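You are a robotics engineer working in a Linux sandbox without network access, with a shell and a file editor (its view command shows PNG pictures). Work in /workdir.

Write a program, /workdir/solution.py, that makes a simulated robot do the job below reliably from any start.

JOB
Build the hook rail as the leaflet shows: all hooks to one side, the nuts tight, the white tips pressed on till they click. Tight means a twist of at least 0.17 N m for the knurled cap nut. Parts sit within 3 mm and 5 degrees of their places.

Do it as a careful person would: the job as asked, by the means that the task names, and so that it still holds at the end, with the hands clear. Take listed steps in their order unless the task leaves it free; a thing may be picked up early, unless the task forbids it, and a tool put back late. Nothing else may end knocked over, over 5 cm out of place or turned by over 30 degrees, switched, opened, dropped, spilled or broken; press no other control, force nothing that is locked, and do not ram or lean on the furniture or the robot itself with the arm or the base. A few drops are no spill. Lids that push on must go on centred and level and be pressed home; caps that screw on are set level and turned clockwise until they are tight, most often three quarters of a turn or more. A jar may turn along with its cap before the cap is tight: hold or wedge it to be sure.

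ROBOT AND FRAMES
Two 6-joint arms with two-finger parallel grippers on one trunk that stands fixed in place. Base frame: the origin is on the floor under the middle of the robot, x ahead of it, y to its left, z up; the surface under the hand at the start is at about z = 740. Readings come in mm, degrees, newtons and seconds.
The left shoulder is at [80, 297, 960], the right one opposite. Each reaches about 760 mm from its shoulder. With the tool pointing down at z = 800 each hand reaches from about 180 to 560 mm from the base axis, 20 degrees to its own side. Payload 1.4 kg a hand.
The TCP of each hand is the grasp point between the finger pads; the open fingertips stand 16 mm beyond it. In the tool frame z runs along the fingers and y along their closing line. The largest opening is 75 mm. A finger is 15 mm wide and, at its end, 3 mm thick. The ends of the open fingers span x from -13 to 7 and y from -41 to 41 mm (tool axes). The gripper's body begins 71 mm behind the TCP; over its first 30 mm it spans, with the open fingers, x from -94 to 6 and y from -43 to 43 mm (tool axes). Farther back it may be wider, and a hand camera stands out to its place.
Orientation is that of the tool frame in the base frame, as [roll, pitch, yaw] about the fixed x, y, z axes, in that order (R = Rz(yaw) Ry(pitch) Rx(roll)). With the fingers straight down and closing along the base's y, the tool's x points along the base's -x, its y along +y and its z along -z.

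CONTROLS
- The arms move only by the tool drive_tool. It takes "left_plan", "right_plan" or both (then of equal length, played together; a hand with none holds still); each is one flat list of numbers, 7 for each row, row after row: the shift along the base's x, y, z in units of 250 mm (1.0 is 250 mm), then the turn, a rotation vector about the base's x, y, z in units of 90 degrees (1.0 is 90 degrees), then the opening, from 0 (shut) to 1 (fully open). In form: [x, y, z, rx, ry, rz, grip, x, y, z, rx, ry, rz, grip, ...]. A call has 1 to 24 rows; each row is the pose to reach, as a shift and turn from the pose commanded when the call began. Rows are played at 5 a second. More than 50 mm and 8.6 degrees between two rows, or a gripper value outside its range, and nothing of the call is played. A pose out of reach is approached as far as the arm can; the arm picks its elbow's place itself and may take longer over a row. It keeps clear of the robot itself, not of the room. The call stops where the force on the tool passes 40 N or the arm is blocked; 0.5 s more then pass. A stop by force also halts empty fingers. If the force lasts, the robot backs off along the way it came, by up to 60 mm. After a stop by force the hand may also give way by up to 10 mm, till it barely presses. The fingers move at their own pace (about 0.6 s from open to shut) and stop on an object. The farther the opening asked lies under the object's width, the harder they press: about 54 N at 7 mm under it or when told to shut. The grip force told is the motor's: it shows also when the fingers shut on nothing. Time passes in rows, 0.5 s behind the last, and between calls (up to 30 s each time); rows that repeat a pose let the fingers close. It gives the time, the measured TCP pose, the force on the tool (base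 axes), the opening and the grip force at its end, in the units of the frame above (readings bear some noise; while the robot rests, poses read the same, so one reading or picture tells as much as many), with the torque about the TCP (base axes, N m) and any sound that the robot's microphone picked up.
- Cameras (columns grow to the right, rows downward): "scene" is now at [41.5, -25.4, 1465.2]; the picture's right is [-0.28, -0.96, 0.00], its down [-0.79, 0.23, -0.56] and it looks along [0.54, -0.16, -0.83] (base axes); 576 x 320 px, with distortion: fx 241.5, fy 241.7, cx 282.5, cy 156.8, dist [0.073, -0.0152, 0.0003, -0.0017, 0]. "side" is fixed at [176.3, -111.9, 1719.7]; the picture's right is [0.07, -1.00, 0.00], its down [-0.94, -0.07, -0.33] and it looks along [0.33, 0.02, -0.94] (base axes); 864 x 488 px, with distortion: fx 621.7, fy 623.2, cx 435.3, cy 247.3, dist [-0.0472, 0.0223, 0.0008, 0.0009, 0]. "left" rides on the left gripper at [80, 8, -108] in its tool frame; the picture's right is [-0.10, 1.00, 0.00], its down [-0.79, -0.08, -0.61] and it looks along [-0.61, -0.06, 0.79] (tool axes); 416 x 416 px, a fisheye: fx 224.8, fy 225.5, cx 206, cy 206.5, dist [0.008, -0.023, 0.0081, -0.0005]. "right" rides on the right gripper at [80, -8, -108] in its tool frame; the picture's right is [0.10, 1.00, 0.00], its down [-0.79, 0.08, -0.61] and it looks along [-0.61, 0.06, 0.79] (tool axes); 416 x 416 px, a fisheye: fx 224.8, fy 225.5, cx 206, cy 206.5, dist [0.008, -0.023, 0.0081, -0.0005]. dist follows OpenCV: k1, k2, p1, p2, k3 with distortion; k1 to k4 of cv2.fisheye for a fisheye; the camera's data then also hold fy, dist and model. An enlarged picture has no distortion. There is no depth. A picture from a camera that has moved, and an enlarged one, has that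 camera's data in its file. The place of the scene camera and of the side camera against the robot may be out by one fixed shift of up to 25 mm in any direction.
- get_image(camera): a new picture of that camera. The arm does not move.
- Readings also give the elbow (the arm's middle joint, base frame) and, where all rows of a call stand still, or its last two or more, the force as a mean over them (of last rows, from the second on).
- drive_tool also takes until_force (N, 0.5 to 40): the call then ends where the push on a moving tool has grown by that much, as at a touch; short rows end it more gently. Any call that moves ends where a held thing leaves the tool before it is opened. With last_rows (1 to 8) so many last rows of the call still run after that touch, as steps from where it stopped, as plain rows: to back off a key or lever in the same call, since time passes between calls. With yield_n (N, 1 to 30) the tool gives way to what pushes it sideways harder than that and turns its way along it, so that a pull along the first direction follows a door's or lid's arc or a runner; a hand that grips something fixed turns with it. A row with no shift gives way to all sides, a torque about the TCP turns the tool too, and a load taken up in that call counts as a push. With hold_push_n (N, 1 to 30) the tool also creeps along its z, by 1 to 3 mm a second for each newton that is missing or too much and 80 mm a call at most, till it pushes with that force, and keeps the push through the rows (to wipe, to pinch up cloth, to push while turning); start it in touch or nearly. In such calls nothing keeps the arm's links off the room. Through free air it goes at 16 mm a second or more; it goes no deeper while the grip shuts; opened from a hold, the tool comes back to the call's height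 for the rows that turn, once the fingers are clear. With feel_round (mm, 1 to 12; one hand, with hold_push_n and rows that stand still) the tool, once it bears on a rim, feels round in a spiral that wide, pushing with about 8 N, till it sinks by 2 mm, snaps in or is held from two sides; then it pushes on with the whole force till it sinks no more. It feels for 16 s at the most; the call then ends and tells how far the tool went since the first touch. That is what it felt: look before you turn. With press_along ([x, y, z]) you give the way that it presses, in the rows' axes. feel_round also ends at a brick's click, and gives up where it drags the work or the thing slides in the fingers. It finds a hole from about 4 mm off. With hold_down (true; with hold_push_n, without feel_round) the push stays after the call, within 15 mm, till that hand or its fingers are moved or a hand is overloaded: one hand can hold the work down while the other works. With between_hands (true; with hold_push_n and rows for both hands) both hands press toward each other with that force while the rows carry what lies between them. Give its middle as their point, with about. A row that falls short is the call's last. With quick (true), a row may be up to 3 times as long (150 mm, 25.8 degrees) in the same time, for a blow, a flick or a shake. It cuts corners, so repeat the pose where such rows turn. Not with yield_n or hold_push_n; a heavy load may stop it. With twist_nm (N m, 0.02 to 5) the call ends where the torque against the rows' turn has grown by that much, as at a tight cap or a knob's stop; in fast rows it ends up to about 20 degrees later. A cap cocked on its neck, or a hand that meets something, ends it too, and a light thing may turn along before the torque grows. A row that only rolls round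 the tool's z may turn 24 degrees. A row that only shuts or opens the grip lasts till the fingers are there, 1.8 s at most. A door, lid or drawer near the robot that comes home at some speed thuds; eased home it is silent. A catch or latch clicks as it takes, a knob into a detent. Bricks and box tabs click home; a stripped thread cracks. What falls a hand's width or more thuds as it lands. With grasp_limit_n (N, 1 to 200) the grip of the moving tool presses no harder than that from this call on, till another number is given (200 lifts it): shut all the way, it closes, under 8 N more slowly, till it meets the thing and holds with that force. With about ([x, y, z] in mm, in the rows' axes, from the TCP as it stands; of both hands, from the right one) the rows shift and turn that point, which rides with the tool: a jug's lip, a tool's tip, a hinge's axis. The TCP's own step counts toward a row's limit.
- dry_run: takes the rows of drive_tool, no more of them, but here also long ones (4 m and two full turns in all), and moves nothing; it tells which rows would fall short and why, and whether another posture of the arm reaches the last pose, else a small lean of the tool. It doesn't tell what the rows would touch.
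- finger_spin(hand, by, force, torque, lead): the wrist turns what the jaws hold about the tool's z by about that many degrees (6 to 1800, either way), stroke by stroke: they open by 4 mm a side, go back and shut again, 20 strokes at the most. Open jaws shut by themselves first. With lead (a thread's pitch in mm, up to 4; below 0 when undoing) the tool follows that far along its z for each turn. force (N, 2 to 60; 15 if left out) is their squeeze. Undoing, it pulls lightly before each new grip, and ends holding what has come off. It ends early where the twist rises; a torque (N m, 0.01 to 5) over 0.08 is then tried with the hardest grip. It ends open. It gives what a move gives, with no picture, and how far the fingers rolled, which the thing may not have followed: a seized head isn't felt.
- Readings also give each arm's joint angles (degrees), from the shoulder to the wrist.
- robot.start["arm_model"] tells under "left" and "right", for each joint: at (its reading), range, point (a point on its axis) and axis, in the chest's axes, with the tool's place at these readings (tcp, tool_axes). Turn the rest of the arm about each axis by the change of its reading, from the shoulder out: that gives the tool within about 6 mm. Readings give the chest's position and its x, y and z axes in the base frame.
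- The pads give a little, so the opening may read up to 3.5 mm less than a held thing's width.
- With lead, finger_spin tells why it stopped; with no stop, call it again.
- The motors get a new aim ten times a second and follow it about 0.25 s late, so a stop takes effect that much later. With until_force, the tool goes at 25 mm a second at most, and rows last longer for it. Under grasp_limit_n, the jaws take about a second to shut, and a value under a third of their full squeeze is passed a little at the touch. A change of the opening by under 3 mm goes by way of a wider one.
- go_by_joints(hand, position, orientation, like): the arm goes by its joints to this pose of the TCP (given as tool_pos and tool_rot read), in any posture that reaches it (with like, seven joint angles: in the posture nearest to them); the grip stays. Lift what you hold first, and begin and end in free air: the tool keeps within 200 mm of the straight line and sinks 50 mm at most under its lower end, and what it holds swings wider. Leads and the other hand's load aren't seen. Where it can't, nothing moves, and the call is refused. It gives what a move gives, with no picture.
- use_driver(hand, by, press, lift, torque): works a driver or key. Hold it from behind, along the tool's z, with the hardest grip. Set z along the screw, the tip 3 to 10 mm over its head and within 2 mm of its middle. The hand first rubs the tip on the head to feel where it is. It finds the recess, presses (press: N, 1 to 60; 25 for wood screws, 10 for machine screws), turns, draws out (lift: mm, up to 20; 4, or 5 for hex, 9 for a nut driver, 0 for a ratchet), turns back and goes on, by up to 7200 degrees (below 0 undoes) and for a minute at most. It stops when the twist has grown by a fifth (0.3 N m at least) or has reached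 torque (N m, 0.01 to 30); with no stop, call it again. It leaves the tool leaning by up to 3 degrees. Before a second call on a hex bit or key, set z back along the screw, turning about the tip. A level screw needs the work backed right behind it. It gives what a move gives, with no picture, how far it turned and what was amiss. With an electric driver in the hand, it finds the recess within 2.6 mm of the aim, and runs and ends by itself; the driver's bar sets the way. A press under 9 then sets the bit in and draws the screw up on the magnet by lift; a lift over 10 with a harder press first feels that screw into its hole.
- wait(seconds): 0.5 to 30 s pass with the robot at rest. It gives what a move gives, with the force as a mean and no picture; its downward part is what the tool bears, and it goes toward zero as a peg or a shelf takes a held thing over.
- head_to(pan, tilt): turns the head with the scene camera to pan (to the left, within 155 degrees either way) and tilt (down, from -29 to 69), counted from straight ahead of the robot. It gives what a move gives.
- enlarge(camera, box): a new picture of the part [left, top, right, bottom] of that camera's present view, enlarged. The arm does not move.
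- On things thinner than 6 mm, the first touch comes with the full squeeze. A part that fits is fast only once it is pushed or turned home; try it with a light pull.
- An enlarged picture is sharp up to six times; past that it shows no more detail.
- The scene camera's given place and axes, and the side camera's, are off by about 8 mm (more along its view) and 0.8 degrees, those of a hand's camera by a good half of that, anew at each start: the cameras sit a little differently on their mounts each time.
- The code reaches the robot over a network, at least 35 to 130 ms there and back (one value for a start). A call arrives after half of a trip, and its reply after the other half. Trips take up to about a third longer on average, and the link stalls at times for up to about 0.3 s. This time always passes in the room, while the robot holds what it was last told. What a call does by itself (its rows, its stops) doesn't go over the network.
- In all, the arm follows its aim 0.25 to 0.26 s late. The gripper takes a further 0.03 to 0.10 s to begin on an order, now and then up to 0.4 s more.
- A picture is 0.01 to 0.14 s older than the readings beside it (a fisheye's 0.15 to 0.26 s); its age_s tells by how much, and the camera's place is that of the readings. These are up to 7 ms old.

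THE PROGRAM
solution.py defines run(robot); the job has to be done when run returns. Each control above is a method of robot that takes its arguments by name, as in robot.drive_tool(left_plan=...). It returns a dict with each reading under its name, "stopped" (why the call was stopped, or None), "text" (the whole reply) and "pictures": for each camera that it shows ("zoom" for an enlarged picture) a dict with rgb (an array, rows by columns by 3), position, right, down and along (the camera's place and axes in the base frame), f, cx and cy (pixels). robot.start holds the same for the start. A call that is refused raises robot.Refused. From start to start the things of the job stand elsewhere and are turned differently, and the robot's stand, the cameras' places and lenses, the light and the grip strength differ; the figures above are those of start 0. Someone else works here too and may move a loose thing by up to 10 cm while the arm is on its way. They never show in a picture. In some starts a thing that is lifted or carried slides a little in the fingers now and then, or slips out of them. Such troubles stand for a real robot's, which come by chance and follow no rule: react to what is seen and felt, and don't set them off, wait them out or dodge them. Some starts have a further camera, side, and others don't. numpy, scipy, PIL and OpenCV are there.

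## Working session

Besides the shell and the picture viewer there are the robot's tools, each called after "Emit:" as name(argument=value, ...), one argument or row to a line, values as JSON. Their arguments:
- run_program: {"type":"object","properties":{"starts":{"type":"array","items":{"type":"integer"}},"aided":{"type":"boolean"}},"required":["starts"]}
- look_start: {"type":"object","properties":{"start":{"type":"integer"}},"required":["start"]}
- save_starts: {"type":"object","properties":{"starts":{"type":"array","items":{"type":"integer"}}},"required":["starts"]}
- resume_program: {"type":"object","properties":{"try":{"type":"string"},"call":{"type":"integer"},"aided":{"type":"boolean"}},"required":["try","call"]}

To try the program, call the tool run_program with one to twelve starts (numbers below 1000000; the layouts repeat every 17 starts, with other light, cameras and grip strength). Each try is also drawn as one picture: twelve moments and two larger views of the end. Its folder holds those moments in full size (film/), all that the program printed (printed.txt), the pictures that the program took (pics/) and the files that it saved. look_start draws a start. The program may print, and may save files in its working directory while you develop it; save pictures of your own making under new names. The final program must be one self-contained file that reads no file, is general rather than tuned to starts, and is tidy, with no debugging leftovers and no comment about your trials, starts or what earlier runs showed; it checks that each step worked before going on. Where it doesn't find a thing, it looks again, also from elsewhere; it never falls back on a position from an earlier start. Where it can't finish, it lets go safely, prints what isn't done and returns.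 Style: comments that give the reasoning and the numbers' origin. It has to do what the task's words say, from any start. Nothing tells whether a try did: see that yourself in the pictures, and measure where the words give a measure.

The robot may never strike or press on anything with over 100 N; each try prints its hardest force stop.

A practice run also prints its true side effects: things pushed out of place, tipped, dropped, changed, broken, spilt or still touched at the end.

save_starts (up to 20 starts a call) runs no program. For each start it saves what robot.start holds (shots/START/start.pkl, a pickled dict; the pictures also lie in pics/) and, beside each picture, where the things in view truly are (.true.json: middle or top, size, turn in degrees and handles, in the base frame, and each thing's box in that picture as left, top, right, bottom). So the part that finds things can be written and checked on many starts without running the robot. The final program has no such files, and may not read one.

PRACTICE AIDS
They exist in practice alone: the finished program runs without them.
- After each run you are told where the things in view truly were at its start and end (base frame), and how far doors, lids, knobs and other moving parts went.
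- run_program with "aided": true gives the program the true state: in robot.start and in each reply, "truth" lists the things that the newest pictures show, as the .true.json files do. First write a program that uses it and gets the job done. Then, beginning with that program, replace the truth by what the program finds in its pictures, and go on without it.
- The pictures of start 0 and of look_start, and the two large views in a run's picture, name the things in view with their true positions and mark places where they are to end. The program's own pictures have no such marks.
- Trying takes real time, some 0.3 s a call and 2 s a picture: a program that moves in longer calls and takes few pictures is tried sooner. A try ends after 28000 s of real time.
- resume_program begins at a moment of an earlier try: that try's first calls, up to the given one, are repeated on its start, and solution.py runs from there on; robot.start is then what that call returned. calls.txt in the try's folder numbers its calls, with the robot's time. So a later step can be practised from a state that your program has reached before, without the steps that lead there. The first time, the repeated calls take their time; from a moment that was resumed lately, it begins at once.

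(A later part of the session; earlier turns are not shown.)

```bash
cd /workdir && cat src/70_build.py && cat dev/main.py dev/00_log.py build.sh
```

```text
# ---------------------------------------------------------------- building the rail

# The leaflet's steps after the plate, and how high over the table each part's foot ends up.
SEAT_HEIGHTS = dict(spacer=8.0, bar=24.0, hook=26.0, nut=42.0, tip=56.0)
# How far each slides down its stud or prong before it has to be turned or pressed, if at all.
SLIDES = dict(spacer=48.0, bar=32.0, hook=26.0, nut=6.5, tip=4.5)
# Where to try next if it doesn't slip on, along and across the line of sight. The chamfers
# catch from about 1.2 mm, and along that line the camera errs most.
PECKS = [(0, 0), (1.5, 0), (-1.5, 0), (0, 1.5), (0, -1.5), (3, 0), (-3, 0), (1.7, 1.7), (-1.7, -1.7), (1.7, -1.7), (-1.7, 1.7)]
PITCH, NUT_TRAVEL = 1.25, 7.5    # of the M8 studs, and from the thread's start down to the hook
NUT_TURN = NUT_TRAVEL / PITCH * 360
SNUG, TIGHT = 0.20, 0.24     # N m; the job asks for 0.17, and the pads slip at about 0.3
TURNING_OPENING = 38.0
ATTEMPTS = 8


def seats(kind):
    """Where the parts of a kind belong, in the plate's frame. The prongs point to the robot."""
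    lift = UP * SEAT_HEIGHTS[kind]
    if kind == "bar":
        return [Thing(kind, lift)]
    return [Thing(kind, place + lift - PRONG * (kind == "tip"), turn(2, 180)) for place in STUD_PLACES]


def sunk(turned):
    """How far down a nut is after that many degrees."""
    return min(turned, NUT_TURN) / 360 * PITCH


class Job(Hands):
    hand = None              # the arm that fits the present part
    turned = None            # how far the newest nut has been turned, as long as it is not tight

    # -- onto its stud or prong

    def find_pin(self, kind, top):
        """Where the hand's camera sees the top of the stud or prong that is expected
        at `top`; for the bar, the middle between the studs' tops. Gives the rail's yaw too."""
        arm, spot, spread = self.hand, UP * STUD_TOP, [2, 2, 1.5, 0.1, 0.1]
        cover = [arm.load.carried_by(*arm.pose)]
        if kind == "bar":
            # The inner stud on the camera's side gives the place, and the plate's long edge the yaw.
            place = min(STUD_PLACES[1:3], key=lambda place: norm(self.plate.world(place) - arm.lens.pos))
            stud = self.look(arm, Thing("stud", top - spot + self.plate.axes @ place), 13, spread + [0], cover=cover)
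            slab = Thing("plate", stud.pos - self.plate.axes @ place, self.plate.axes, SHAPES["plate"][:1])
            view = arm.close_view(stud.pos, 45)
            slab = best_fit(view, slab, 3, [2, 0, 0, 0, 0, 1.5], (-2, -1, 0, 1, 2), cover + self.fitted + [arm.fingers_in(view)])
            log("  slab", slab.pos - stud.pos + self.plate.axes @ place, slab.yaw - self.plate.yaw, slab.match)
            show(view, [slab], "slab", cover)
            found = self.plate.at(stud.pos - slab.axes @ place, slab.axes)
            found.match = stud.match
        elif kind in ("nut", "tip"):
            # Among so much chrome a short pin is easily mistaken, so its hook is found first.
            hook = min((part for part in self.fitted if part.kind == "hook"), key=lambda part: norm(part.pos - top))
            spot = UP * (STUD_TOP - SEAT_HEIGHTS["hook"]) if kind == "nut" else PRONG + UP * PRONG_TOP
            pin = Lathe([(4, HUB_TOP), (4, spot[2] - 1.6), (2.9, spot[2])]) if kind == "nut" else HOOK_ARM[0]
            solids = hook.solids + ([pin] if kind == "nut" else cap_nut(UP * HUB_TOP))
            view = arm.close_view(hook.skin if kind == "tip" else [top, top - 30 * UP], 17 if kind == "tip" else 26)
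            cover.append(arm.fingers_in(view))
            whole = best_fit(view, Thing("hook", hook.pos, hook.axes, solids), 13, spread + [2], (-2, 0, 2), cover)
            found = best_fit(view, Thing("pin", whole.pos, whole.axes, [pin]), 1.5, [1, 1, 1, 0, 0, 0], cover=cover)
            log("  hook", whole.pos - hook.pos, whole.match, found.pos - whole.pos)
            show(view, [whole, found], "pin", cover)
        else:
            found = self.look(arm, Thing("stud", top - spot, self.plate.axes), 13, spread + [0], cover=cover)
        log("pin", found.world(spot) - top, found.match)
        if found.match < 0.3:
            raise Setback("the place for a %s is not in sight" % kind)
        self.track_plate(top, found.world(spot))
        return found.world(spot), found.yaw

    def track_plate(self, expected, seen):
        """The plate slides easily. Share a miss at one point out between a shift (3 mm are
        likely) and a turn (1.5 degrees), allowing 1.5 mm for the sighting itself."""
        rates = np.c_[np.eye(2), np.radians(np.cross(UP, expected - self.plate.pos))[:2]]
        likely = np.diag([3.0, 3.0, 1.5]) ** 2
        change = likely @ rates.T @ np.linalg.solve(rates @ likely @ rates.T + 1.5 ** 2 * np.eye(2), (seen - expected)[:2])
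        self.move_plate(self.plate.at(self.plate.pos + change * [1, 1, 0], turn(2, change[2]) @ self.plate.axes))

    def line_up(self, seat, place):
        """Find out how the load lies to its stud or prong. Gives the hand's pose at which
        the load's hole is right on the top of it."""
        arm, kind = self.hand, seat.kind
        mouth = UP * 4 * (kind == "hook")          # a hook's lips hang 4 mm under its saddle
        top = self.plate.world(seat.pos * [1, 1, 0] + UP * (SEAT_HEIGHTS["hook"] + PRONG_TOP if kind == "tip" else STUD_TOP))
        meeting = lambda: holding(arm.load, place.at(top - mouth))
        pos, axes = meeting()
        across = unit(axes[:, 1] * [1, 1, 0])
        across *= np.sign(across @ (arm.base - pos))
        if kind in ROUND:
            # The pin has to show under the near side of the load.
            to_camera = pos + 18 * UP + axes @ arm.mount[0] - top
            hidden = HOLDS[kind][0] / 2 + 7 - 18 * norm(to_camera[:2]) / to_camera[2]
            hover = pos + 18 * UP - max(hidden, 0) * unit(to_camera * [1, 1, 0]), axes
        else:
            # Bar and hook hide the stud, so they look from beside it.
            hover = pos + 18 * UP + across * (40 if kind == "bar" else 34), axes
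        self.travel(arm, hover)
        arm.settle(*hover)
        seen = self.check_load(arm)
        top, yaw = self.find_pin(kind, top)
        if kind == "bar":
            place = place.at(place.pos, turn(2, yaw))
        else:
            if kind == "hook":
                place = self.on_plate(seat)
            # One picture leaves open how far away the load is. Resting its rim on the
            # top tells its height, and with that its place along the line of sight.
            pos, axes = meeting()
            arm.move(pos + across * (5.5 if kind == "tip" else 7) + 8 * UP, axes, step=15.0)
            if not arm.lower(16):
                raise Setback("a %s met nothing where its place was seen" % kind)
            rise = top[2] - arm.load.carried_by(*arm.pose).world(mouth)[2]
            log("touch", rise, arm.force)
            arm.load = raised(seen, rise).seen_from(*seen.view.tool)
            arm.move(arm.goal[0] + 6 * UP)
        return meeting()

    def slip_on(self, kind, meeting):
        """Lower the load as far as it slides. Rubbing about for the hole would only drag
        the plate along, so after a miss the hand lifts and tries beside."""
        arm, (pos, axes) = self.hand, meeting
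        along, across = flat(heading(axes[:, 0]) + 180), unit(axes[:, 1] * [1, 1, 0])
        depth = lambda: pos[2] - arm.pose[0][2]
        # The bar has to meet four studs at once, and its ends may hang some mm low.
        rise, swings = (9, (0, 0.6, -0.6)) if kind == "bar" else (5, (0,))
        for swing, (ahead, aside) in itertools.product(swings, PECKS):
            over, axes = pos + ahead * along + aside * across + rise * UP, turn(2, swing) @ meeting[1]
            arm.settle(over, axes)
            arm.lower(rise + SLIDES[kind] + 6, 6)
            log("peck", ahead, aside, "depth", depth(), (arm.pose[0] - pos)[:2], arm.force)
            if depth() > min(5, SLIDES[kind] - 2.5):
                break
            arm.move(arm.goal[0] * [1, 1, 0] + UP * over[2])
        else:
            raise Setback("a %s would not go on" % kind)
        # A hole that leans on its stud catches at the ledge under the thread, and a hook's
        # lips on the bar's edges. A shake frees it.
        rock = dict(hook=2.8, bar=0.4).get(kind, 0)
        for attempt in range(9):
            if depth() > SLIDES[kind] - 2.5:
                return
            here = arm.goal[0] + 2 * UP
            arm.play([(here + flat(120.0 * k + 90 * attempt) * 2.5 * 0.8 ** k, turn(2, 2 * (-0.7) ** k) @ axes) for k in range(7)]
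                     + [(here + flat(100.0 * attempt) * 0.8 * (attempt > 0), turn(2, rock * (0, 1, -1)[attempt % 3]) @ axes)])
            arm.lower(SLIDES[kind] - depth() + 4, 9)
            log("shake", depth(), (arm.pose[0] - pos)[:2], arm.force)
        if depth() < SLIDES[kind] - 2.5:
            raise Setback("a %s sticks on its way down" % kind)

    # -- nuts and tips

    def spanner(self, nut):
        """The grip, and the first and last yaw, for long clockwise strokes round this nut.
        A far one needs a tilted hand; the roll joint allows 102 degrees to either side."""
        arm, best = self.hand, (None, 0, 0)
        yaws = heading(nut.pos - arm.base) + np.linspace(102, -102, 25)
        things = self.things()
        for grip in [Grip("nut", tilt) for tilt in range(0, 45, 5)]:
            poses = [grip.on(nut.at(nut.pos - NUT_TRAVEL * UP, turn(2, yaw))) for yaw in yaws]
            first = None
            for yaw, pose in zip(yaws, poses):
                if arm.slack(pose[0] + 10 * UP, pose[1]) > 4 and arm.clearance([pose], TURNING_OPENING, things) > 2:
                    first = yaw if first is None else first
                    if first - yaw > best[1] - best[2] + 10 * (grip is not best[0]):
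                        best = grip, first, yaw
                else:
                    first = None
            if best[1] - best[2] > 190:
                break
        return best

    def regrip(self):
        """Take hold of the nut that a setback has left on its stud."""
        seated = self.fitted[-1]
        nut = seated.at(seated.pos + UP * (NUT_TRAVEL - sunk(self.turned)))
        plan = self.transfer(self.hand, nut, [(0, nut)], grips("nut", 44))
        if not plan:
            raise Setback("there is no room to turn a nut")
        try:
            self.grasp(self.hand, *plan[:2], seated)
        except Gone:
            self.fitted, self.turned = self.fitted[:-1], None
            raise

    def screw(self):
        """Turn the nut that the hand holds on its stud until it is tight."""
        arm, self.turned = self.hand, self.turned or 0.0
        nut = Thing("nut", arm.load.carried_by(*arm.goal).pos + sunk(self.turned) * UP)
        arm.load, tilt, stops = None, arm.hold.tilt, 0
        grip, first, last = self.spanner(nut)
        if first - last < 30:
            raise Setback("there is no room to turn a nut")
        log("spanner", grip.tilt, first - last)
        yaw = lambda: (first + last) / 2 + wrap(heading(arm.pose[1][:, 1]) - 90 - (first + last) / 2)
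        at = lambda yaw, down, tilt=grip.tilt: Grip("nut", tilt).on(nut.at(nut.pos - down * UP, turn(2, yaw)))
        for _ in range(int((NUT_TURN + 500) / (first - last)) + 6):
            start = (first + last) / 2 + 10 if stops % 2 else first
            arm.grip(TURNING_OPENING)
            count = int(max(abs(start - yaw()) / 22, abs(grip.tilt - tilt) / 8)) + 2
            back = [at(y, sunk(self.turned), t) for y, t in np.linspace((yaw(), tilt), (start, grip.tilt), count)[1:]]
            if min(arm.slack(*pose) for pose in back) < 2 or arm.clearance(back, TURNING_OPENING, self.things()) < 0.5:
                # The first grip may lie outside the strokes' range; then the way leads over the nut.
                log("over the nut")
                self.release(arm, TURNING_OPENING)
                self.travel(arm, drawn_back(back[-1], HOVER))
                arm.settle(*drawn_back(back[-1], 24))
                stopped = arm.move(*back[-1], step=4.0, until_force=12)
            else:
                stopped = arm.play(back + back[-1:], quick=True)
            if stopped:
                raise Setback("the hand was stopped beside a nut")
            arm.grip(0)
            tilt = grip.tilt
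            if abs(arm.width + PAD_GIVE - grip.width) > 3.2:
                raise Setback("the fingers missed a nut")
            if stops % 2:
                # A slow pull with a fresh grip proves it. Leaning on it keeps the plate from turning too.
                why = arm.play([at(start - a, sunk(self.turned) + 2.5) for a in np.arange(0, 23, 2.0)], twist_nm=TIGHT)
            else:
                quick = self.turned + start - last < NUT_TURN - 250
                angles = np.linspace(0, start - last, int((start - last - 1) / (17 if quick else 8.5)) + 2)[1:]
                why = arm.play([at(start - a, sunk(self.turned + a)) for a in angles], twist_nm=SNUG, quick=bool(quick))
            self.turned += start - yaw()
            log("stroke", round(self.turned), arm.width, arm.force, arm.moment[2], arm.pose[0][2] - at(0, sunk(self.turned))[0][2], why and why[14:60])
            resisted = bool(why and "torque" in why)
            if resisted and stops % 2 and self.turned > NUT_TURN - 400:
                self.turned = None
                return
            stops += resisted or stops % 2
        raise Setback("a nut does not get tight as it should")

    def press(self, meeting):
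        """Push the tip home. It snaps at about 9 N, 9 mm down, and at 14 N the rail would
        begin to tip over its front edge; hence the small steps."""
        arm = self.hand
        depth = lambda: meeting[0][2] - arm.pose[0][2]
        for _ in range(12):
            arm.move(arm.goal[0] - 1.5 * UP)
            log("press", depth(), arm.pose[0][2] - arm.goal[0][2], arm.force, arm.clicked)
            if arm.force[2] > (8 if arm.clicked else 15) or arm.clicked and depth() > 12:
                break
        arm.move(arm.pose[0])
        if not arm.clicked:
            raise Setback("a tip does not click")

    # -- the whole job

    def fit(self, seat):
        kind = seat.kind
        if self.turned is None:
            self.hand, place = self.fetch(seat)
            meeting = self.line_up(seat, place)
            self.hand.clicked = False
            self.slip_on(kind, meeting)
            if kind == "tip":
                self.press(meeting)
            self.fitted.append(self.on_plate(seat))
        else:
            self.regrip()
        if kind == "nut":
            self.screw()
        self.release(self.hand, self.hand.hold.opening)

    def clear_hands(self):
        for arm in (self.right, self.left):
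            if arm.load:
                self.put_back(arm)
            elif arm.goal[0][2] < TABLE + 100:
                self.release(arm, max(arm.width + 14, arm.opening))

    def persist(self, step, *arguments):
        """Do the step. After a setback, get the hands clear, look at the table anew and try again."""
        self.let_down_by, used = [], 0
        while True:
            try:
                if used:
                    self.clear_hands()
                    self.survey()
                return step(*arguments)
            except Setback as setback:
                log("SETBACK", setback, self.right.reply["time_s"])
                used += setback.attempts
                if used >= ATTEMPTS:
                    raise

    def build(self):
        self.persist(lambda: self.plate or self.survey())
        self.persist(self.calibrate, self.right)
        self.persist(self.calibrate, self.left)
        save_state(self, "cal")
        with contextlib.suppress(Setback):       # what is left there may yet be reached later
            self.persist(self.clear_board)
        self.clear_hands()
        for kind in SEAT_HEIGHTS:
            for seat in seats(kind):
                self.persist(self.fit, seat)
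            save_state(self, kind)
        self.park(self.hand)

def run(robot):
    try:
        Job(Timed(robot)).build();log('DONE')
    except Exception:
        import traceback;log('FAILED',traceback.format_exc())


_log=[None,0,None]
def log(*a):
    if _log[0] is None: _log[0]=open('log.txt','w')
    f=lambda x: np.array2string(x,precision=1,suppress_small=True,max_line_width=300) if isinstance(x,np.ndarray) else '%.2f'%x if isinstance(x,float) else str(x)
    _log[0].write(' '.join(map(f,a))+'\n');_log[0].flush()
def log_stop(arm,stopped):
    if "asked" not in stopped: log("STOP", arm.side, stopped, arm.pose[0], arm.force)
def show(view,things,name,cover=()):
    import pickle
    im=(255*(np.clip(view.rgb,0,255)/255.)**.7).astype(np.uint8)
    for t in things:
        for x,y in outline(view,t,1.,cover)[1]: im[int(round(y)),int(round(x))]=(255,0,0)
    cv2.putText(im,'%d %s '%(_log[1],name)+' '.join('%.2f'%t.match for t in things),(3,14),0,.5,(0,255,255),1)
    cv2.imwrite('v%03d_%s.jpg'%(_log[1],name),im[...,::-1],[1,92])
    if name=='map': view=copy.copy(view);view.rgb=np.clip(view.rgb,0,255).astype(np.uint8)
    pickle.dump((dict(view.__dict__),[(t.kind,t.pos,t.axes) for t in things],[(t.kind,t.pos,t.axes,getattr(t,'opening',None)) for t in cover]),open('v%03d_%s.pkl'%(_log[1],name),'wb'))
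    _log[1]+=1
def save_state(J,name):
    import pickle
    T=lambda t:(t.kind,t.pos,t.axes)
    d=dict(plate=T(J.plate),loose=[T(t) for t in J.loose],doubtful=[T(t) for t in J.doubtful],fitted=[T(t) for t in J.fitted],head_error=J.head_error,start=J.robot.start,
        arms={a.side:dict(errors=a.errors,mount=a.mount,aim=a.aim,opening=a.opening,sightings=a.sightings,read=a.read,width=a.width,reply={k:v for k,v in a.reply.items() if k!='pictures'}) for a in (J.right,J.left)},
        blocks=[(b.pos,b.axes,[s.corners for s in b.solids]) for b in J.blocks],leaflet=J.leaflet and (J.leaflet.pos,J.leaflet.axes,J.leaflet.solids[0].corners),map=(J.map.grey,dict(J.map.view.__dict__,rgb=J.map.view.rgb.astype(np.uint8))))
    if hasattr(J,'last'):
        g=J.last[0];d['last']=((g.hold,g.tilt,g.turned,g.roll),T(J.last[1]),T(J.last[2]))
    pickle.dump(d,open(name+'.pkl','wb'));log('STATE',name,J.right.reply['time_s'],'call',J.robot.n,J.robot.T)
def load_state(robot,f):
    import pickle
    d=pickle.load(open(f,'rb'));robot=Timed(robot);robot.start=d['start'];J=Job(robot)
    J.plate=Thing(*d['plate']);J.loose=[Thing(*t) for t in d['loose']];J.fitted=[Thing(*t) for t in d['fitted']];J.head_error=d['head_error']
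    for a in (J.right,J.left): a.__dict__.update(d['arms'][a.side])
    J.blocks=[Thing('rest',p,a,[Hull(c) for c in cs]) for p,a,cs in d.get('blocks',[])]
    J.leaflet=d['leaflet'] and Thing('leaflet',*d['leaflet'][:2],[Hull(d['leaflet'][2])])
    J.map=Survey.__new__(Survey);J.map.grey=d['map'][0];J.map.view=View.__new__(View);J.map.view.__dict__.update(d['map'][1])
    if 'last' in d: J.last=Grip(*d['last'][0]),Thing(*d['last'][1]),Thing(*d['last'][2])
    return J
class Timed:
    def __init__(s,r): s.__dict__.update(r=r,T={},n=0)
    def __setattr__(s,k,v): s.__dict__[k]=v
    def __getattr__(s,k):
        import time
        f=getattr(s.r,k)
        if k in ('start','Refused'): return f
        def g(**a):
            t=time.time();r=f(**a);e=s.T.setdefault(k,[0,0]);e[0]+=1;e[1]+=round(time.time()-t,1);s.n+=1;return r
        return g
#!/bin/bash
# build.sh [dev file]: src/*.py (+ dev main) -> solution.py
cd /workdir; cat src/*.py $@ > solution.py; python3 -m py_compile solution.py
```

```bash
cd /workdir && cat src/60_job.py
```

```text
# ---------------------------------------------------------------- knowing where things are

# Hand poses for the calibration: stud, yaw against the arm's own direction, tilt, and the
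# TCP's height over the stud. They differ in each wrist joint, to tell the errors apart.
TEST_POSES = dict(right=[(2, 0, 0, 90), (3, 0, 0, 35), (3, 70, 5, 45), (2, -60, 5, 45), (1, 0, 30, 40),
                         (0, 0, 22, 35), (2, 0, -10, 40)],
                  left=[(0, 0, 15, 110), (0, 35, 25, 50), (0, -20, 35, 40), (0, -55, 5, 45), (0, 10, 0, 35)])
# Where the fingertips feel for the table: bearing and distance from the arm's base, and tilt.
TOUCH_SPOTS = dict(right=[(45, 430, 0), (20, 230, 0), (-30, 400, 0), (-15, 570, 35)],
                   left=[(-15, 430, 0), (-35, 280, 0), (-5, 550, 35)])
STUD_SPOT = 50.0 * UP        # in the stud's bright thread, which is what a fit goes by
# Where a hand looks for a missing part, each picture showing 150 mm all round: first
# along the board, which hides that strip from the head, then all over the table.
BY_BOARD = [(210, y) for y in (-300, -80, 140, 360, -520)]
SWEEP = (BY_BOARD + [(210, -740)] + [(420, y) for y in (-740, -520, -300, -80, 140, 360)]
         + [(630, y) for y in (400, 230, 10, -210, -430, -650)])
# The rest under the bar: two blocks and the batten between them.
BAR_REST = [block((-26, 26), (y - 8, y + 8), (-14, 0)) for y in (-85, 85)] + [block((-9, 9), (-85, 85), (-14, -9))]


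class Eyes(Workplace):
    """Finds things with the head camera and the hands' cameras."""

    def __init__(self, robot):
        super().__init__()
        self.robot = robot
        self.right, self.left = Arm(robot, "right"), Arm(robot, "left")
        self.head_error = None
        self.sides = itertools.cycle((0, 0, 60, 0, -60))      # so that a second close look differs from the first

    def travel(self, arm, target, opening=None):
        """Go there, with the other arm out of the way."""
        self.park(self.left if arm is self.right else self.right)
        if arm.play(self.route(arm, target), opening=opening):
            raise Setback("the %s hand was stopped on its way" % arm.side)

    def park(self, arm):
        """Out to its own side, clear of the other arm and of the head camera's view."""
        outward = 85.0 * np.sign(arm.base[1])
        target = arm.base * [1, 1, 0] + flat(outward) * 260 + UP * 1020, attitude(outward)
        if norm(arm.goal[0] - target[0]) > 60:
            if arm.play(self.route(arm, target) if self.plate else arm.arc(arm.goal, target)):
                raise Setback("the %s hand was stopped on its way" % arm.side)

    def head_map(self):
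        self.park(self.left)
        self.park(self.right)
        self.robot.head_to(pan=-12 + next(self.sides) / 12, tilt=60)          # at the middle of the tiles
        lens = View(self.robot.get_image(camera="scene")["pictures"]["scene"])
        boxes = [lens.box(np.array([(x, y, z) for x in xs for y in ys for z in (TABLE, TABLE + 20)]), 96)
                 for xs in TILE_XS for ys in TILE_YS]
        tiles = [View(self.robot.enlarge(camera="scene", box=box)["pictures"]["zoom"]) for box in boxes]
        if self.head_error is None:
            plate = Survey(tiles).strip("plate", 62, TABLE)
            if plate is None:
                raise Setback("the wall plate is not in sight")
            self.head_error = plate.pos[2] - TABLE
        for tile in tiles:
            tile.pos = tile.pos - UP * self.head_error
        return Survey(tiles)

    def survey(self):
        """Bring the list of things up to date with the head camera."""
        self.map, first = self.head_map(), self.plate is None
        level = lambda thing, height: thing.at(self.map.ground(self.map.view.pixels(thing.pos), height))
        if first:
            plate = self.map.strip("plate", 62, TABLE)
            if plate is None:
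                raise Setback("the wall plate is not in sight")
            self.plate = level(plate, TABLE)
        else:
            found = self.map.follow(self.plate, self.fitted)
            log("follow", found.pos - self.plate.pos, found.yaw - self.plate.yaw, found.match)
            # The hand's own sightings are the more exact, unless the plate has been moved since.
            if norm(found.world(STUD_PLACES) - self.plate.world(STUD_PLACES)).max() > 6:
                self.move_plate(found.at(np.r_[found.pos[:2], self.plate.pos[2]]))
        self.leaflet = self.map.leaflet() or self.leaflet
        self.forget(lambda part: part.kind == "bar")
        bar = self.wanted("bar") and self.map.strip("bar", 33, BAR_LIES)
        if bar:
            self.blocks = self.blocks or [Thing("rest", level(bar, BAR_LIES).pos, bar.axes, BAR_REST)]
            on_rest = self.blocks[0].gap(level(bar, BAR_LIES).pos) < 20
            self.loose.append(level(bar, BAR_LIES if on_rest else TABLE))
        # At first all parts stand upright; one that turns up later may have fallen.
        for guess in map(self.map.part, self.strangers(self.map)):
            (self.loose if first and guess.match > 0.45 else self.doubtful).append(guess)
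        log("survey", self.right.reply["time_s"], " ".join("%s %.0f %.0f," % (p.kind, *p.pos[:2]) for p in sorted(self.loose, key=lambda p: p.kind)), "doubtful", " ".join("%s %.0f %.0f," % (p.kind, *p.pos[:2]) for p in self.doubtful), self.plate.pos)
        show(self.map.view, self.things(), "map")

    def forget(self, test):
        self.loose = [part for part in self.loose if not test(part)]
        self.doubtful = [part for part in self.doubtful if not test(part)]

    def strangers(self, scene, cover=()):
        """The patches in this map that no known thing accounts for. Parts that have gone are forgotten."""
        parts = [part for part in self.loose + self.doubtful if part.kind != "bar"
                 and scene.view.shows(scene.view.pixels(part.skin)).all()]
        known = [thing for thing in self.things() if thing not in parts] + list(cover)
        rest = scene.grey & ~silhouette(scene.view, known)
        for part in parts:
            # Pictures of different cameras disagree by up to 10 mm. What is hidden stays on the list.
            seen = scene.overlay(rest, part, 12)
            if max(seen.match, scene.overlay(scene.grey, part, 0).match) < 0.2:
                log("gone", part.kind, part.pos)
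                self.forget(lambda other: other is part)
            else:
                known.append(seen)
        return scene.blobs(known)

    def viewpoint(self, point, height, aside):
        """An arm that can look at this point of the table, and its poses for that."""
        side = next(self.sides)
        for arm in sorted((self.right, self.left), key=lambda arm: norm(point - arm.base) + 150 * (arm is self.left)):
            poses = self.vantage(arm, point, height, aside, side)
            if poses:
                return arm, poses
        return None, []

    def cover(self, arm, view, point, but=None):
        """What may hide something at that point in this view."""
        return [arm.fingers_in(view)] + [other for other in self.things(but) if other.kind != "plate"
                                         and other.gap(np.array([point, view.pos])).min() < 120]

    def examine(self, guess):
        """Have a close look at a doubtful thing, and put what lies there on the list of parts."""
        point = guess.skin.mean(0) * [1, 1, 0] + TABLE * UP
        arm, poses = self.viewpoint(point, 60, 25)
        views = []
        for pose in poses:
            self.travel(arm, pose, opening=FULL_OPENING)
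            arm.settle(*pose)
            views.append(arm.close_view(point + 10 * UP, 55))
        self.forget(lambda part: part is guess)
        log("== examine", guess.kind, point, arm and arm.side, self.right.reply["time_s"])
        if not views:
            return
        scene = Survey(views[:1], point[:2] - 130, point[:2] + 130)
        self.forget(lambda part: part in self.doubtful and norm((part.skin.mean(0) - point)[:2]) < 25)
        for _ in range(3):               # parts that touch make one patch
            near = [patch for patch in self.strangers(scene, [arm.fingers_in(views[0])])
                    if norm((scene.ground(patch, TABLE + 10) - point)[:, :2]).min() < 25]
            covers = [[thing for thing in self.cover(arm, view, point) if thing not in self.doubtful] for view in views]
            part = near and scene.recognise(max(near, key=len), views, covers)
            log("  found", len(near), part and part.kind, part and part.pos, part and part.yaw)
            show(views[0], [part] if part else [], "id")
            show(views[1], [part] if part else [], "id")
            if not part:
                break
            self.forget(lambda other: other.kind != "bar" and part.gap(other.skin).min() < -2)
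            self.loose.append(part)

    def known_parts(self):
        """The parts on the table, once all doubts are cleared up."""
        while self.doubtful:
            self.examine(self.doubtful[0])
        return self.loose

    def scan(self, x, y):
        """Look round this point of the table for things that are not on the lists."""
        point = np.array([x, y, TABLE])
        arm, poses = self.viewpoint(point, 130, 0)
        if poses:
            self.travel(arm, poses[0], opening=FULL_OPENING)
            arm.settle(*poses[0])
            view = arm.wide_view()
            scene = Survey([view], point[:2] - 170, point[:2] + 170)
            self.doubtful += map(scene.part, self.strangers(scene, [arm.fingers_in(view)]))
            log("== sweep", point, arm.side, [(p.kind, p.pos.round()) for p in self.doubtful])
            show(scene.view, self.things(), "map")

    def take_stock(self, sort):
        """Look about until a part of this sort is known."""
        def found():
            return any(part.sort == sort for part in self.known_parts())

        def mistaken(parts):
            for part in parts:
                if not found() and part in self.loose and part.kind != "bar":
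                    self.examine(part)
            return found()

        if found():
            return
        # From afar one kind can pass for another, most often a nut that mirrors a lamp for a tip.
        surplus = [part for part in self.loose
                   if sum(other.sort == part.sort for other in self.loose) > self.wanted(part.sort)]
        if mistaken(surplus + [part for part in self.loose if (sort, part.kind) == ("nut", "tip") and part not in surplus]):
            return
        self.survey()
        for point in SWEEP:
            if not found() and sort != "bar":
                self.scan(*point)
        if not mistaken(self.loose[:] if sort != "bar" else []):
            raise Missing("no %s is to be found" % sort)

    def look(self, arm, thing, reach, spread, turns=(0,), but=None, level=True, cover=()):
        """Find the thing in an enlarged picture, within `reach` mm of where it is expected."""
        view = arm.close_view(thing.skin, reach + 4)
        cover = [*cover, *self.cover(arm, view, thing.pos, but)]
        found = best_fit(view, thing, reach, spread, turns, cover, level)
        show(view, [found], thing.kind, cover)
        return found

    def sight_part(self, arm, part, reach, spread, turns=0, **options):
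        """Like look, for any part; the bar is too long for one picture."""
        if part.kind == "bar":
            return self.look_along(arm, part, reach, spread + [1.0], **options)
        if part.kind in ROUND:
            return self.look(arm, part, reach, spread + [0], **options)
        return self.look(arm, part, reach, spread + [3], range(-turns, turns + 1, 2), **options)

    def look_along(self, arm, bar, reach, spread, but=None, level=True):
        """Find the bar from pictures of each hole in sight."""
        spots = [spot for spot in bar.world(STUD_PLACES + 6 * UP) if arm.sees(spot)]
        if not spots:
            return bar.at(bar.pos)
        spots.sort(key=lambda spot: norm(spot - arm.lens.pos))
        views = [arm.close_view(spot, reach + 20) for spot in spots]
        cover = [arm.fingers_in(views[0])]
        rough = search(views[0], bar, reach, grain=0.5, cover=cover, level=level)
        # The nearest picture places one hole; the others turn the bar about that hole:
        # on the table about the upright, in the hand about the closing line.
        pivot = rough.pos + spots[0] - bar.pos
        swings = from_rotvec(np.outer(np.arange(-6, 6.1, 0.5), UP / 2 if level else bar.axes[:, 0]))
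        trials = [rough.at(pivot + swing @ (rough.pos - pivot), swing @ rough.axes) for swing in swings]
        if len(views) > 1:
            rough = max(trials, key=lambda trial: sum(search(view, trial, 0.8, cover=cover, level=False).match
                                                      for view in views[1:]))
        found = refine(views, refine(views, rough, spread, cover=cover), spread, cover=cover, prior=bar)
        found.view = views[0]
        for view in views:
            show(view, [found], bar.kind, cover)
        return found

    def calibrate(self, arm):
        """Look at the studs from several sides, and work out from that where the hand truly is.
        The right hand also improves on the plate's place; the left goes by that."""
        play = 2.4 if arm is self.right else 0.15
        surveyed, arm.sightings, arm.touches = self.plate, [], []
        arm.errors = np.r_[np.zeros(6), self.right.errors[6:9] * (arm is self.left), np.zeros(6)]
        # The black fingertips show best against bare wood, which there is beside the plate.
        for bearing in (-25, -50, 0, 25):
            pose = arm.base * [1, 1, 0] + flat(bearing) * 280 + UP * (TABLE + 170), attitude(bearing)
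            self.travel(arm, pose, opening=FULL_OPENING)
            if arm.find_fingers():
                break
        else:
            raise Setback("the %s camera does not show its fingers" % arm.side)
        for index, yaw, tilt, height in TEST_POSES[arm.side]:
            pos = self.plate.world(STUD_PLACES[index]) + UP * (STUD_TOP + height)
            outward = unit((pos - arm.base) * [1, 1, 0])
            axes = attitude(heading(outward) + yaw, tilt)
            poses = [(pos - mm * outward, axes) for mm in range(0 if arm.sightings else 60, 300, 10)]
            pose = next((pose for pose in poses if arm.slack(*pose) > 12
                         and arm.clearance([pose], FULL_OPENING, self.things()) > 15), None)
            if pose is None:
                continue
            self.travel(arm, pose, opening=FULL_OPENING)
            arm.settle(*pose)
            if not arm.sightings:
                # The studs are all alike, so first the plate's ends have to tell which is which.
                view = arm.wide_view()
                rough = search(view, self.plate, 70, range(-6, 7, 2), grain=1.5, step=3, cover=[arm.fingers_in(view)])
                show(view, [rough], "plate")
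                for spot in STUD_PLACES[[0, 3]] + STUD_SPOT:
                    arm.sight(view, rough.world(spot), spot, 1.5)
                self.move_plate(arm.calibrate(surveyed, play))
            for place in STUD_PLACES:
                stud = Thing("stud", self.plate.world(place))
                if arm.sees(stud.world(STUD_SPOT)):
                    found = self.look(arm, stud, 14, [3, 3, 1, 2, 2, 0])
                    if found.match > 0.35:
                        arm.sight(found.view, found.world(STUD_SPOT), place + STUD_SPOT, 0.12)
            self.move_plate(arm.calibrate(surveyed, play))
        log("cal", arm.side, arm.misfits)
        # Sightings that agree miss by under 4 times their doubt.
        if np.sum(np.less(arm.misfits[2:], 4)) < max(len(arm.misfits) / 2 - 1, len(TEST_POSES[arm.side]) - 2):
            raise Setback("the %s hand's looks at the studs disagree" % arm.side)
        # The studs stand in one line and leave open how the table leans about it.
        points, room = self.open_table()
        for bearing, reach, tilt in TOUCH_SPOTS[arm.side]:
            costs = norm((points - arm.base - flat(bearing) * reach)[:, :2]) + 5 * np.maximum(50 - room, 0)
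            for point in points[np.argsort(costs)[:30]]:
                pose = point + UP * (FINGERTIP + 12), attitude(heading(point - arm.base), tilt)
                if (arm.slack(*drawn_back(pose, 30)) > 5
                        and arm.clearance([(pose[0] - 12 * UP, pose[1])], 10, self.things()) > 20):
                    self.travel(arm, pose, opening=10)
                    arm.touch_table()
                    break
        self.move_plate(arm.calibrate(surveyed, play))
        log("cal", arm.errors, self.plate.pos, arm.misfits)
```

```bash
cd /workdir && cat src/40_arm.py
```

```text
# ---------------------------------------------------------------- one arm

class Setback(Exception):
    """A step did not work out; the caller looks again and retries."""
    attempts = 1             # how many of a step's attempts it uses up


class Missing(Setback):
    """A part is nowhere on the table."""
    attempts = 3


class Gone(Setback):
    """A part is not where it was."""


# What the readings get wrong, and by about how much (one standard deviation): six joint
# offsets, a shift of the base against the head camera's survey, a turn of the camera
# about the TCP, and the sag of shoulder, elbow and wrist at full lever.
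ERROR_SIZES = np.array([0.7, 1, 1, 3, 2.5, 2.5] + [20, 20, 8] + [0.5] * 3 + [0.7, 0.5, 0.5])
FULL_OPENING = 75.0
ROWS, ROW_SHIFT, ROW_TURN = 24, 49.0, 8.55      # what drive_tool takes, with a little to spare
# The robot's own board, which hangs over the table's near edge, and the posts of arms and head
# on it. As dry_run tells, the robot lets no hand nearer to them than 13 mm, going by its readings.
BODY = Thing("body", (0, 0, 0), solids=[block((-150, 152), (-470, 470), (802, 885))] + [
    Lathe([(55, 880), (55, 1100)], (x, y, 0)) for x, y in ((60, 300), (60, -300), (-30, 0))])
BODY_ROOM = 13.0


def joint_errors(q, errors):
    levers = np.sin(np.radians(np.cumsum(q[..., 1:4], -1)))
    extra = np.zeros(q.shape) + errors[:6]
    extra[..., 1:4] += levers * errors[12:15]
    return extra


class Arm:
    """Moves one hand in true coordinates; the calibration turns them into readings."""

    def __init__(self, robot, side):
        self.robot, self.side = robot, side
        model = robot.start["arm_model"][side]
        self.told_base = np.array([*model["point"][0][:2], model["point"][1][2]]) + robot.start["chest position"]
        self.errors = np.zeros(len(ERROR_SIZES))
        self.clicked = False
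        self.note(robot.start)
        self.aim = self.read
        self.opening = FULL_OPENING
        self.lens = View(robot.start["pictures"][side])
        pos, axes = self.read
        self.mount = self.told_mount = (self.lens.pos - pos) @ axes, axes.T @ self.lens.axes
        self.sightings, self.touches, self.misfits = [], [], []
        # The part in the hand (in tool axes), the Grip on it, and how it stood on the table.
        self.load = self.hold = self.source = None

    # -- readings and calibration

    def note(self, reply):
        self.reply = reply
        self.clicked |= any(sound in reply["text"].partition("heard")[2] for sound in ("snap", "click"))
        get = lambda name: reply[self.side + "_" + name]
        self.read = np.array(get("tool_pos")), Rotation.from_euler("xyz", get("tool_rot"), degrees=True).as_matrix()
        self.width, self.force, self.moment = get("width"), np.array(get("wrist_force")), np.array(get("moment"))

    @property
    def base(self):
        """The top of the pan axis."""
        return self.told_base + self.errors[6:9]

    def true_pose(self, q, errors):
        pos, axes = forward(q + joint_errors(q, errors))
        return pos + self.told_base + errors[6:9], axes

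    def camera_pose(self, pos, axes, errors):
        axes = axes @ from_rotvec(errors[9:12])
        return pos + axes @ self.mount[0], axes @ self.mount[1]

    def joints(self, pos, axes):
        """The joint readings that put the hand truly there."""
        q = inverse(pos - self.base, axes)
        return q - joint_errors(q, self.errors)

    def slack(self, pos, axes):
        """Degrees to the nearest joint limit. The elbow counts half, since the last
        degrees before it is stretched out add next to no reach."""
        q = self.joints(pos, axes)
        room = np.minimum(q - JOINT_LOW, JOINT_HIGH - q)
        return (room * [1, 1, 0.5, 1, 1, 1]).min(-1)

    def to_reading(self, pos, axes):
        q = self.joints(pos, axes)
        q[..., 2] = np.maximum(q[..., 2], FOREARM_KINK + 3)      # out of reach: the nearest posture
        (read, read_axes), (true, true_axes) = forward(q), self.true_pose(q, self.errors)
        return pos + read + self.told_base - true, read_axes @ np.swapaxes(true_axes, -1, -2) @ axes

    def to_true(self, pos, axes):
        return self.true_pose(inverse(pos - self.told_base, axes), self.errors)

    @property
    def pose(self):
        return self.to_true(*self.read)

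    @property
    def goal(self):
        return self.to_true(*self.aim)

    # -- motion

    def play(self, poses, opening=None, **options):
        """Drive through these true poses, a row each; tells why the call stopped."""
        if opening is not None:
            self.opening = float(np.clip(opening, 0, FULL_OPENING))
        way, longer = [self.aim], 3 if options.get("quick") else 1
        for end in zip(*self.to_reading(np.array([p for p, _ in poses]), np.array([a for _, a in poses]))):
            way += between(way[-1], end, ROW_SHIFT * longer, ROW_TURN * longer)
        for first in range(0, len(way) - 1, ROWS):
            pos, axes = (np.array(column) for column in zip(*way[first:first + ROWS + 1]))
            rows = np.c_[(pos[1:] - pos[0]) / 250, to_rotvec(axes[1:] @ axes[0].T) / 90,
                         np.full(len(pos) - 1, self.opening / FULL_OPENING)]
            self.note(self.robot.drive_tool(**{self.side + "_plan": rows.ravel().tolist()}, **options))
            # A row that falls short ends the call too, but only the reply's text tells of that.
            stopped = self.reply["stopped"] or "out of reach" in self.reply["text"] and "a row fell short"
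            self.aim = pos[-1], axes[-1]
            if stopped:
                # After a touch the aim stays on the rows' line; after other stops it is the reading.
                along = np.linspace(pos[:-1], pos[1:], 20, axis=1).reshape(-1, 3)
                nearest = norm(along - self.read[0]).argmin()
                self.aim = (along[nearest], axes[nearest // 20 + 1]) if "row's line" in stopped else self.read
                log_stop(self, stopped)
            if self.load and (self.width < 2 or stopped and "left the tool" in stopped):
                lost, self.load = self.load, None
                raise Setback("a %s has slipped out of the hand" % lost.sort)
            if stopped:
                return stopped
        return None

    def line(self, pos, axes=None, step=30.0, origin=None):
        """Poses along the straight way to there, from the present aim if no origin is given."""
        origin = origin or self.goal
        return between(origin, (pos, origin[1] if axes is None else axes), step, 7.0)

    def arc(self, origin, target, step=35.0):
        """Poses that go round the pan axis, while reach, height and attitude change evenly."""
        ends = []
        for pos, axes in (origin, target):
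            yaw, roll, pitch = Rotation.from_matrix(axes @ DOWN).as_euler("ZXY", degrees=True)
            bearing = heading(pos - self.base)
            ends.append([bearing, norm((pos - self.base)[:2]), pos[2], wrap(yaw - bearing), -pitch, roll])
        start, change = np.array(ends[0]), np.subtract(ends[1], ends[0])
        length = norm(change[:3] * [np.radians(max(ends[0][1], ends[1][1])), 1, 1])
        swing = norm(np.array([change[0] + change[3], change[4], change[5]]))
        count = int(np.ceil(max(length / step, swing / 7.0))) + 2
        speed = np.minimum(np.minimum(np.arange(count), np.arange(count)[::-1]) * 0.4 + 0.35, 1.0)
        bearing, out, z, yaw, tilt, roll = (start + np.outer(np.cumsum(speed) / speed.sum(), change)).T
        points = self.base * [1, 1, 0] + flat(bearing) * out[:, None] + UP * z[:, None]
        return list(zip(points, attitude(bearing + yaw, tilt, roll)))

    def swing(self, origin, target):
        """Poses along which each joint turns evenly, so that none can meet its end on the way."""
        first, last = self.joints(*origin), self.joints(*target)
        steps = np.linspace(first, last, int(np.abs(last - first).max() / 3.5) + 2)[1:]
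        return list(zip(*self.true_pose(steps, self.errors)))

    def move(self, pos, axes=None, step=30.0, **options):
        return self.play(self.line(pos, axes, step), **options)

    def settle(self, pos, axes):
        """Come to rest there. Friction and gear play leave the hand up to 2 mm behind,
        half of it unseen by the readings; a dying spiral leaves it within 0.4 mm."""
        spiral = [(pos + flat(120.0 * k) * 4.5 * 0.79 ** k, turn(2, (-0.79) ** k) @ axes) for k in range(10)]
        if self.play(self.line(pos, axes) + spiral + [(pos, axes)]):
            raise Setback("the %s hand was stopped on its way" % self.side)
        # What is left is partly chance, and partly sag or a wrong idea of the robot's aim.
        miss, swing = self.read[0] - self.aim[0], to_rotvec(self.read[1] @ self.aim[1].T)
        share = 0.3 if norm(miss) < 3 and norm(swing) < 1 else 0.9
        self.aim = self.aim[0] + share * miss, from_rotvec(share * swing) @ self.aim[1]
        log("  settle", miss, swing)

    def lower(self, depth, force=5):
        """Straight down by at most `depth`, until something is touched."""
        return self.move(self.goal[0] - depth * UP, step=4.0, until_force=force)

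    def grip(self, opening, **options):
        self.play([self.goal], opening=opening, **options)

    # -- its camera

    def place(self, view):
        """Give a hand camera's picture the true pose of its camera."""
        if view.joints is None:
            axes = view.axes @ self.told_mount[1].T
            view.joints = inverse(view.pos - axes @ self.told_mount[0] - self.told_base, axes)
        view.tool = self.true_pose(view.joints, self.errors)
        view.pos, view.axes = self.camera_pose(*view.tool, self.errors)
        return view

    def wide_view(self):
        return self.place(View(self.robot.get_image(camera=self.side)["pictures"][self.side]))

    def close_view(self, points, margin):
        """An enlarged picture of these points and that many mm around them."""
        self.lens.pos, self.lens.axes = self.camera_pose(*self.pose, self.errors)
        around = margin * np.array([[1, 0, 0], [-1, 0, 0], [0, 1, 0], [0, -1, 0]]) @ self.lens.axes.T
        box = self.lens.box((np.atleast_2d(points)[:, None] + around).reshape(-1, 3), self.lens.size[0] / 6)
        return self.place(View(self.robot.enlarge(camera=self.side, box=box)["pictures"]["zoom"]))

    def fingers_in(self, view):
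        return Thing("fingers", *view.tool, fingers(self.width, 80))

    def sees(self, point):
        """Whether the point is in the camera's field, and not behind the hand."""
        self.lens.pos, self.lens.axes = self.camera_pose(*self.pose, self.errors)
        ray = np.linspace(point, self.lens.pos, 80)
        hand = Thing("fingers", *self.pose, fingers(self.width, 87) + [block((-94, 6), (-43, 43), (-101, -71))])
        return self.lens.shows(self.lens.pixels(point), 18) and hand.gap(ray).min() > 5

    def find_fingers(self):
        """The camera sits up to 10 mm off its told place; the open fingertips tell the true one."""
        ends = np.array([[7, -40, 6], [7, 40, 6]])
        view = self.close_view(self.pose[0] + ends @ self.pose[1].T, 22)
        guess = Thing("fingers", *view.tool, fingers(FULL_OPENING, 22))
        nearer = unit(view.pos - guess.pos)
        found = max((search(view, guess.at(guess.pos + mm * nearer), 14, grain=0.5, level=False)
                     for mm in range(-12, 13, 3)), key=lambda trial: trial.match)
        found = refine([view], found, [4, 4, 4, 0.4, 0.4, 0.4], prior=guess)
        log("fingers", self.side, (found.pos - guess.pos) @ guess.axes, found.match)
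        views = [self.close_view(found.world(end), 20) for end in ends]
        found = refine(views, found, [4, 4, 4, 0.4, 0.4, 0.4], prior=guess)
        log("fingers", self.side, (found.pos - guess.pos) @ guess.axes, to_rotvec(guess.axes.T @ found.axes), found.match)
        show(views[0], [found], "fingers")
        show(views[1], [found], "fingers")
        if found.match > 0.3:
            self.mount = (view.pos - found.pos) @ found.axes, found.axes.T @ view.axes
        return found.match > 0.3

    def sight(self, view, point, spot, doubt):
        """Remember that the view shows this spot of the plate at that point, to within `doubt` degrees."""
        self.sightings.append((view.joints, (point - view.pos) @ view.axes, spot, doubt))

    def touch_table(self):
        """Feel for the table with the fingertips, from 12 mm over it. The joints' friction
        can pass for a touch, so one counts only where a second push gets no farther."""
        start, last = self.goal[0], None
        for _ in range(4):
            if not self.lower(self.goal[0][2] - start[2] + 24):
                break
            log("table", self.pose[0], self.force)
            if last and last[0][2] - self.read[0][2] < 1.5:
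                self.touches.append(inverse(last[0] - self.told_base, last[1]))
                break
            last = self.read
        self.move(start + 18 * UP)

    def calibrate(self, plate, play):
        """Find the errors with which all sightings agree, and the plate's pose, which may differ
        from the given one by about `play` mm and 0.7 times as many degrees. A single picture tells
        a direction well and a distance badly, hence the twentyfold doubt along the line of sight."""
        joints, seen, spots, doubts = (np.array(column) for column in zip(*self.sightings))
        rays, count = unit(seen), len(ERROR_SIZES)
        moved = lambda x: plate.at(plate.pos + play * x[:3] * [1, 1, 0.7], turn(2, 0.7 * play * x[3]) @ plate.axes)

        def misses(x):
            errors = x[:count] * ERROR_SIZES
            pos, axes = self.camera_pose(*self.true_pose(joints, errors), errors)
            miss = np.einsum("ni,nij->nj", moved(x[count:]).world(spots) - pos, axes) - seen
            miss = (miss - 0.95 * (miss * rays).sum(1)[:, None] * rays) / (np.radians(doubts) * norm(seen))[:, None]
            pos, axes = self.true_pose(np.reshape(self.touches, (-1, 6)), errors)
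            over_table = pos[:, 2] + (axes[:, 2] @ PAD.T).min(1) - TABLE
            return np.r_[(miss / (1 + (norm(miss)[:, None] / 3) ** 2) ** 0.25).ravel(), over_table / 0.5, x]

        fit = least_squares(misses, np.r_[self.errors / ERROR_SIZES, np.zeros(4)])
        self.errors = fit.x[:count] * ERROR_SIZES
        self.misfits = norm(fit.fun[:seen.size].reshape(-1, 3))
        return moved(fit.x[count:])

    # -- room for the hand

    @functools.cache
    def shape(self, opening):
        """The hand's solids in tool axes, from the task's figures and side views of it."""
        roots = [Hull([(x, side * (opening / 2 + y), FINGERTIP - back)
                       for back, far, thick in ((25, -27, 7.5), (70, -75, 22), (87, -94, 22))
                       for x in (7, far) for y in (0, thick)]) for side in (-1, 1)]
        corners = np.array([(x, y, z) for x in (-14, 14) for y in (-14, 14) for z in (-26, 2)])
        camera = Hull(corners @ self.told_mount[1].T + self.told_mount[0])
        strut, body = block((-20, 80), (-15, 15), (-125, -111)), block((-94, 8), (-45, 45), (-101, -71))
        return fingers(opening, 25) + roots + [camera, strut, body, block((-76, -12), (-32, 32), (-200, -101))]

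    def clearance(self, poses, opening, things, load=None):
        """The least gap in mm that hand and load leave at these poses to these things, or have to spare at the robot's body."""
        pos, axes = np.array([p for p, _ in poses]), np.array([a for _, a in poses])
        hand = Thing("hand", (0, 0, 0), solids=self.shape(opening))
        corners = np.concatenate([solid.corners for solid in hand.solids] + ([load.skin] if load else []))
        # The motor of the wrist's yaw stands 100 mm forward of the wrist and doesn't roll with the hand.
        q = self.joints(pos, axes)
        motor = 75 * (turn(2, q[:, 0]) @ turn(1, q[:, 1:4].sum(1) - 180))[:, :, 0] - axes @ WRIST_TO_TCP

        def gap(thing, pos, axes):
            if thing.gap(pos).min() > 300:
                return 100
            skin = thing.skin[None] - pos[:, None]
            return min(thing.gap(pos[:, None] + corners @ axes.transpose(0, 2, 1)).min(), thing.gap(pos + motor).min() - 42,
                       hand.gap((skin @ axes)[norm(skin) < 230]).min(initial=100))

        return min([gap(BODY, *self.to_reading(pos, axes)) - BODY_ROOM] + [gap(thing, pos, axes) for thing in things])
```

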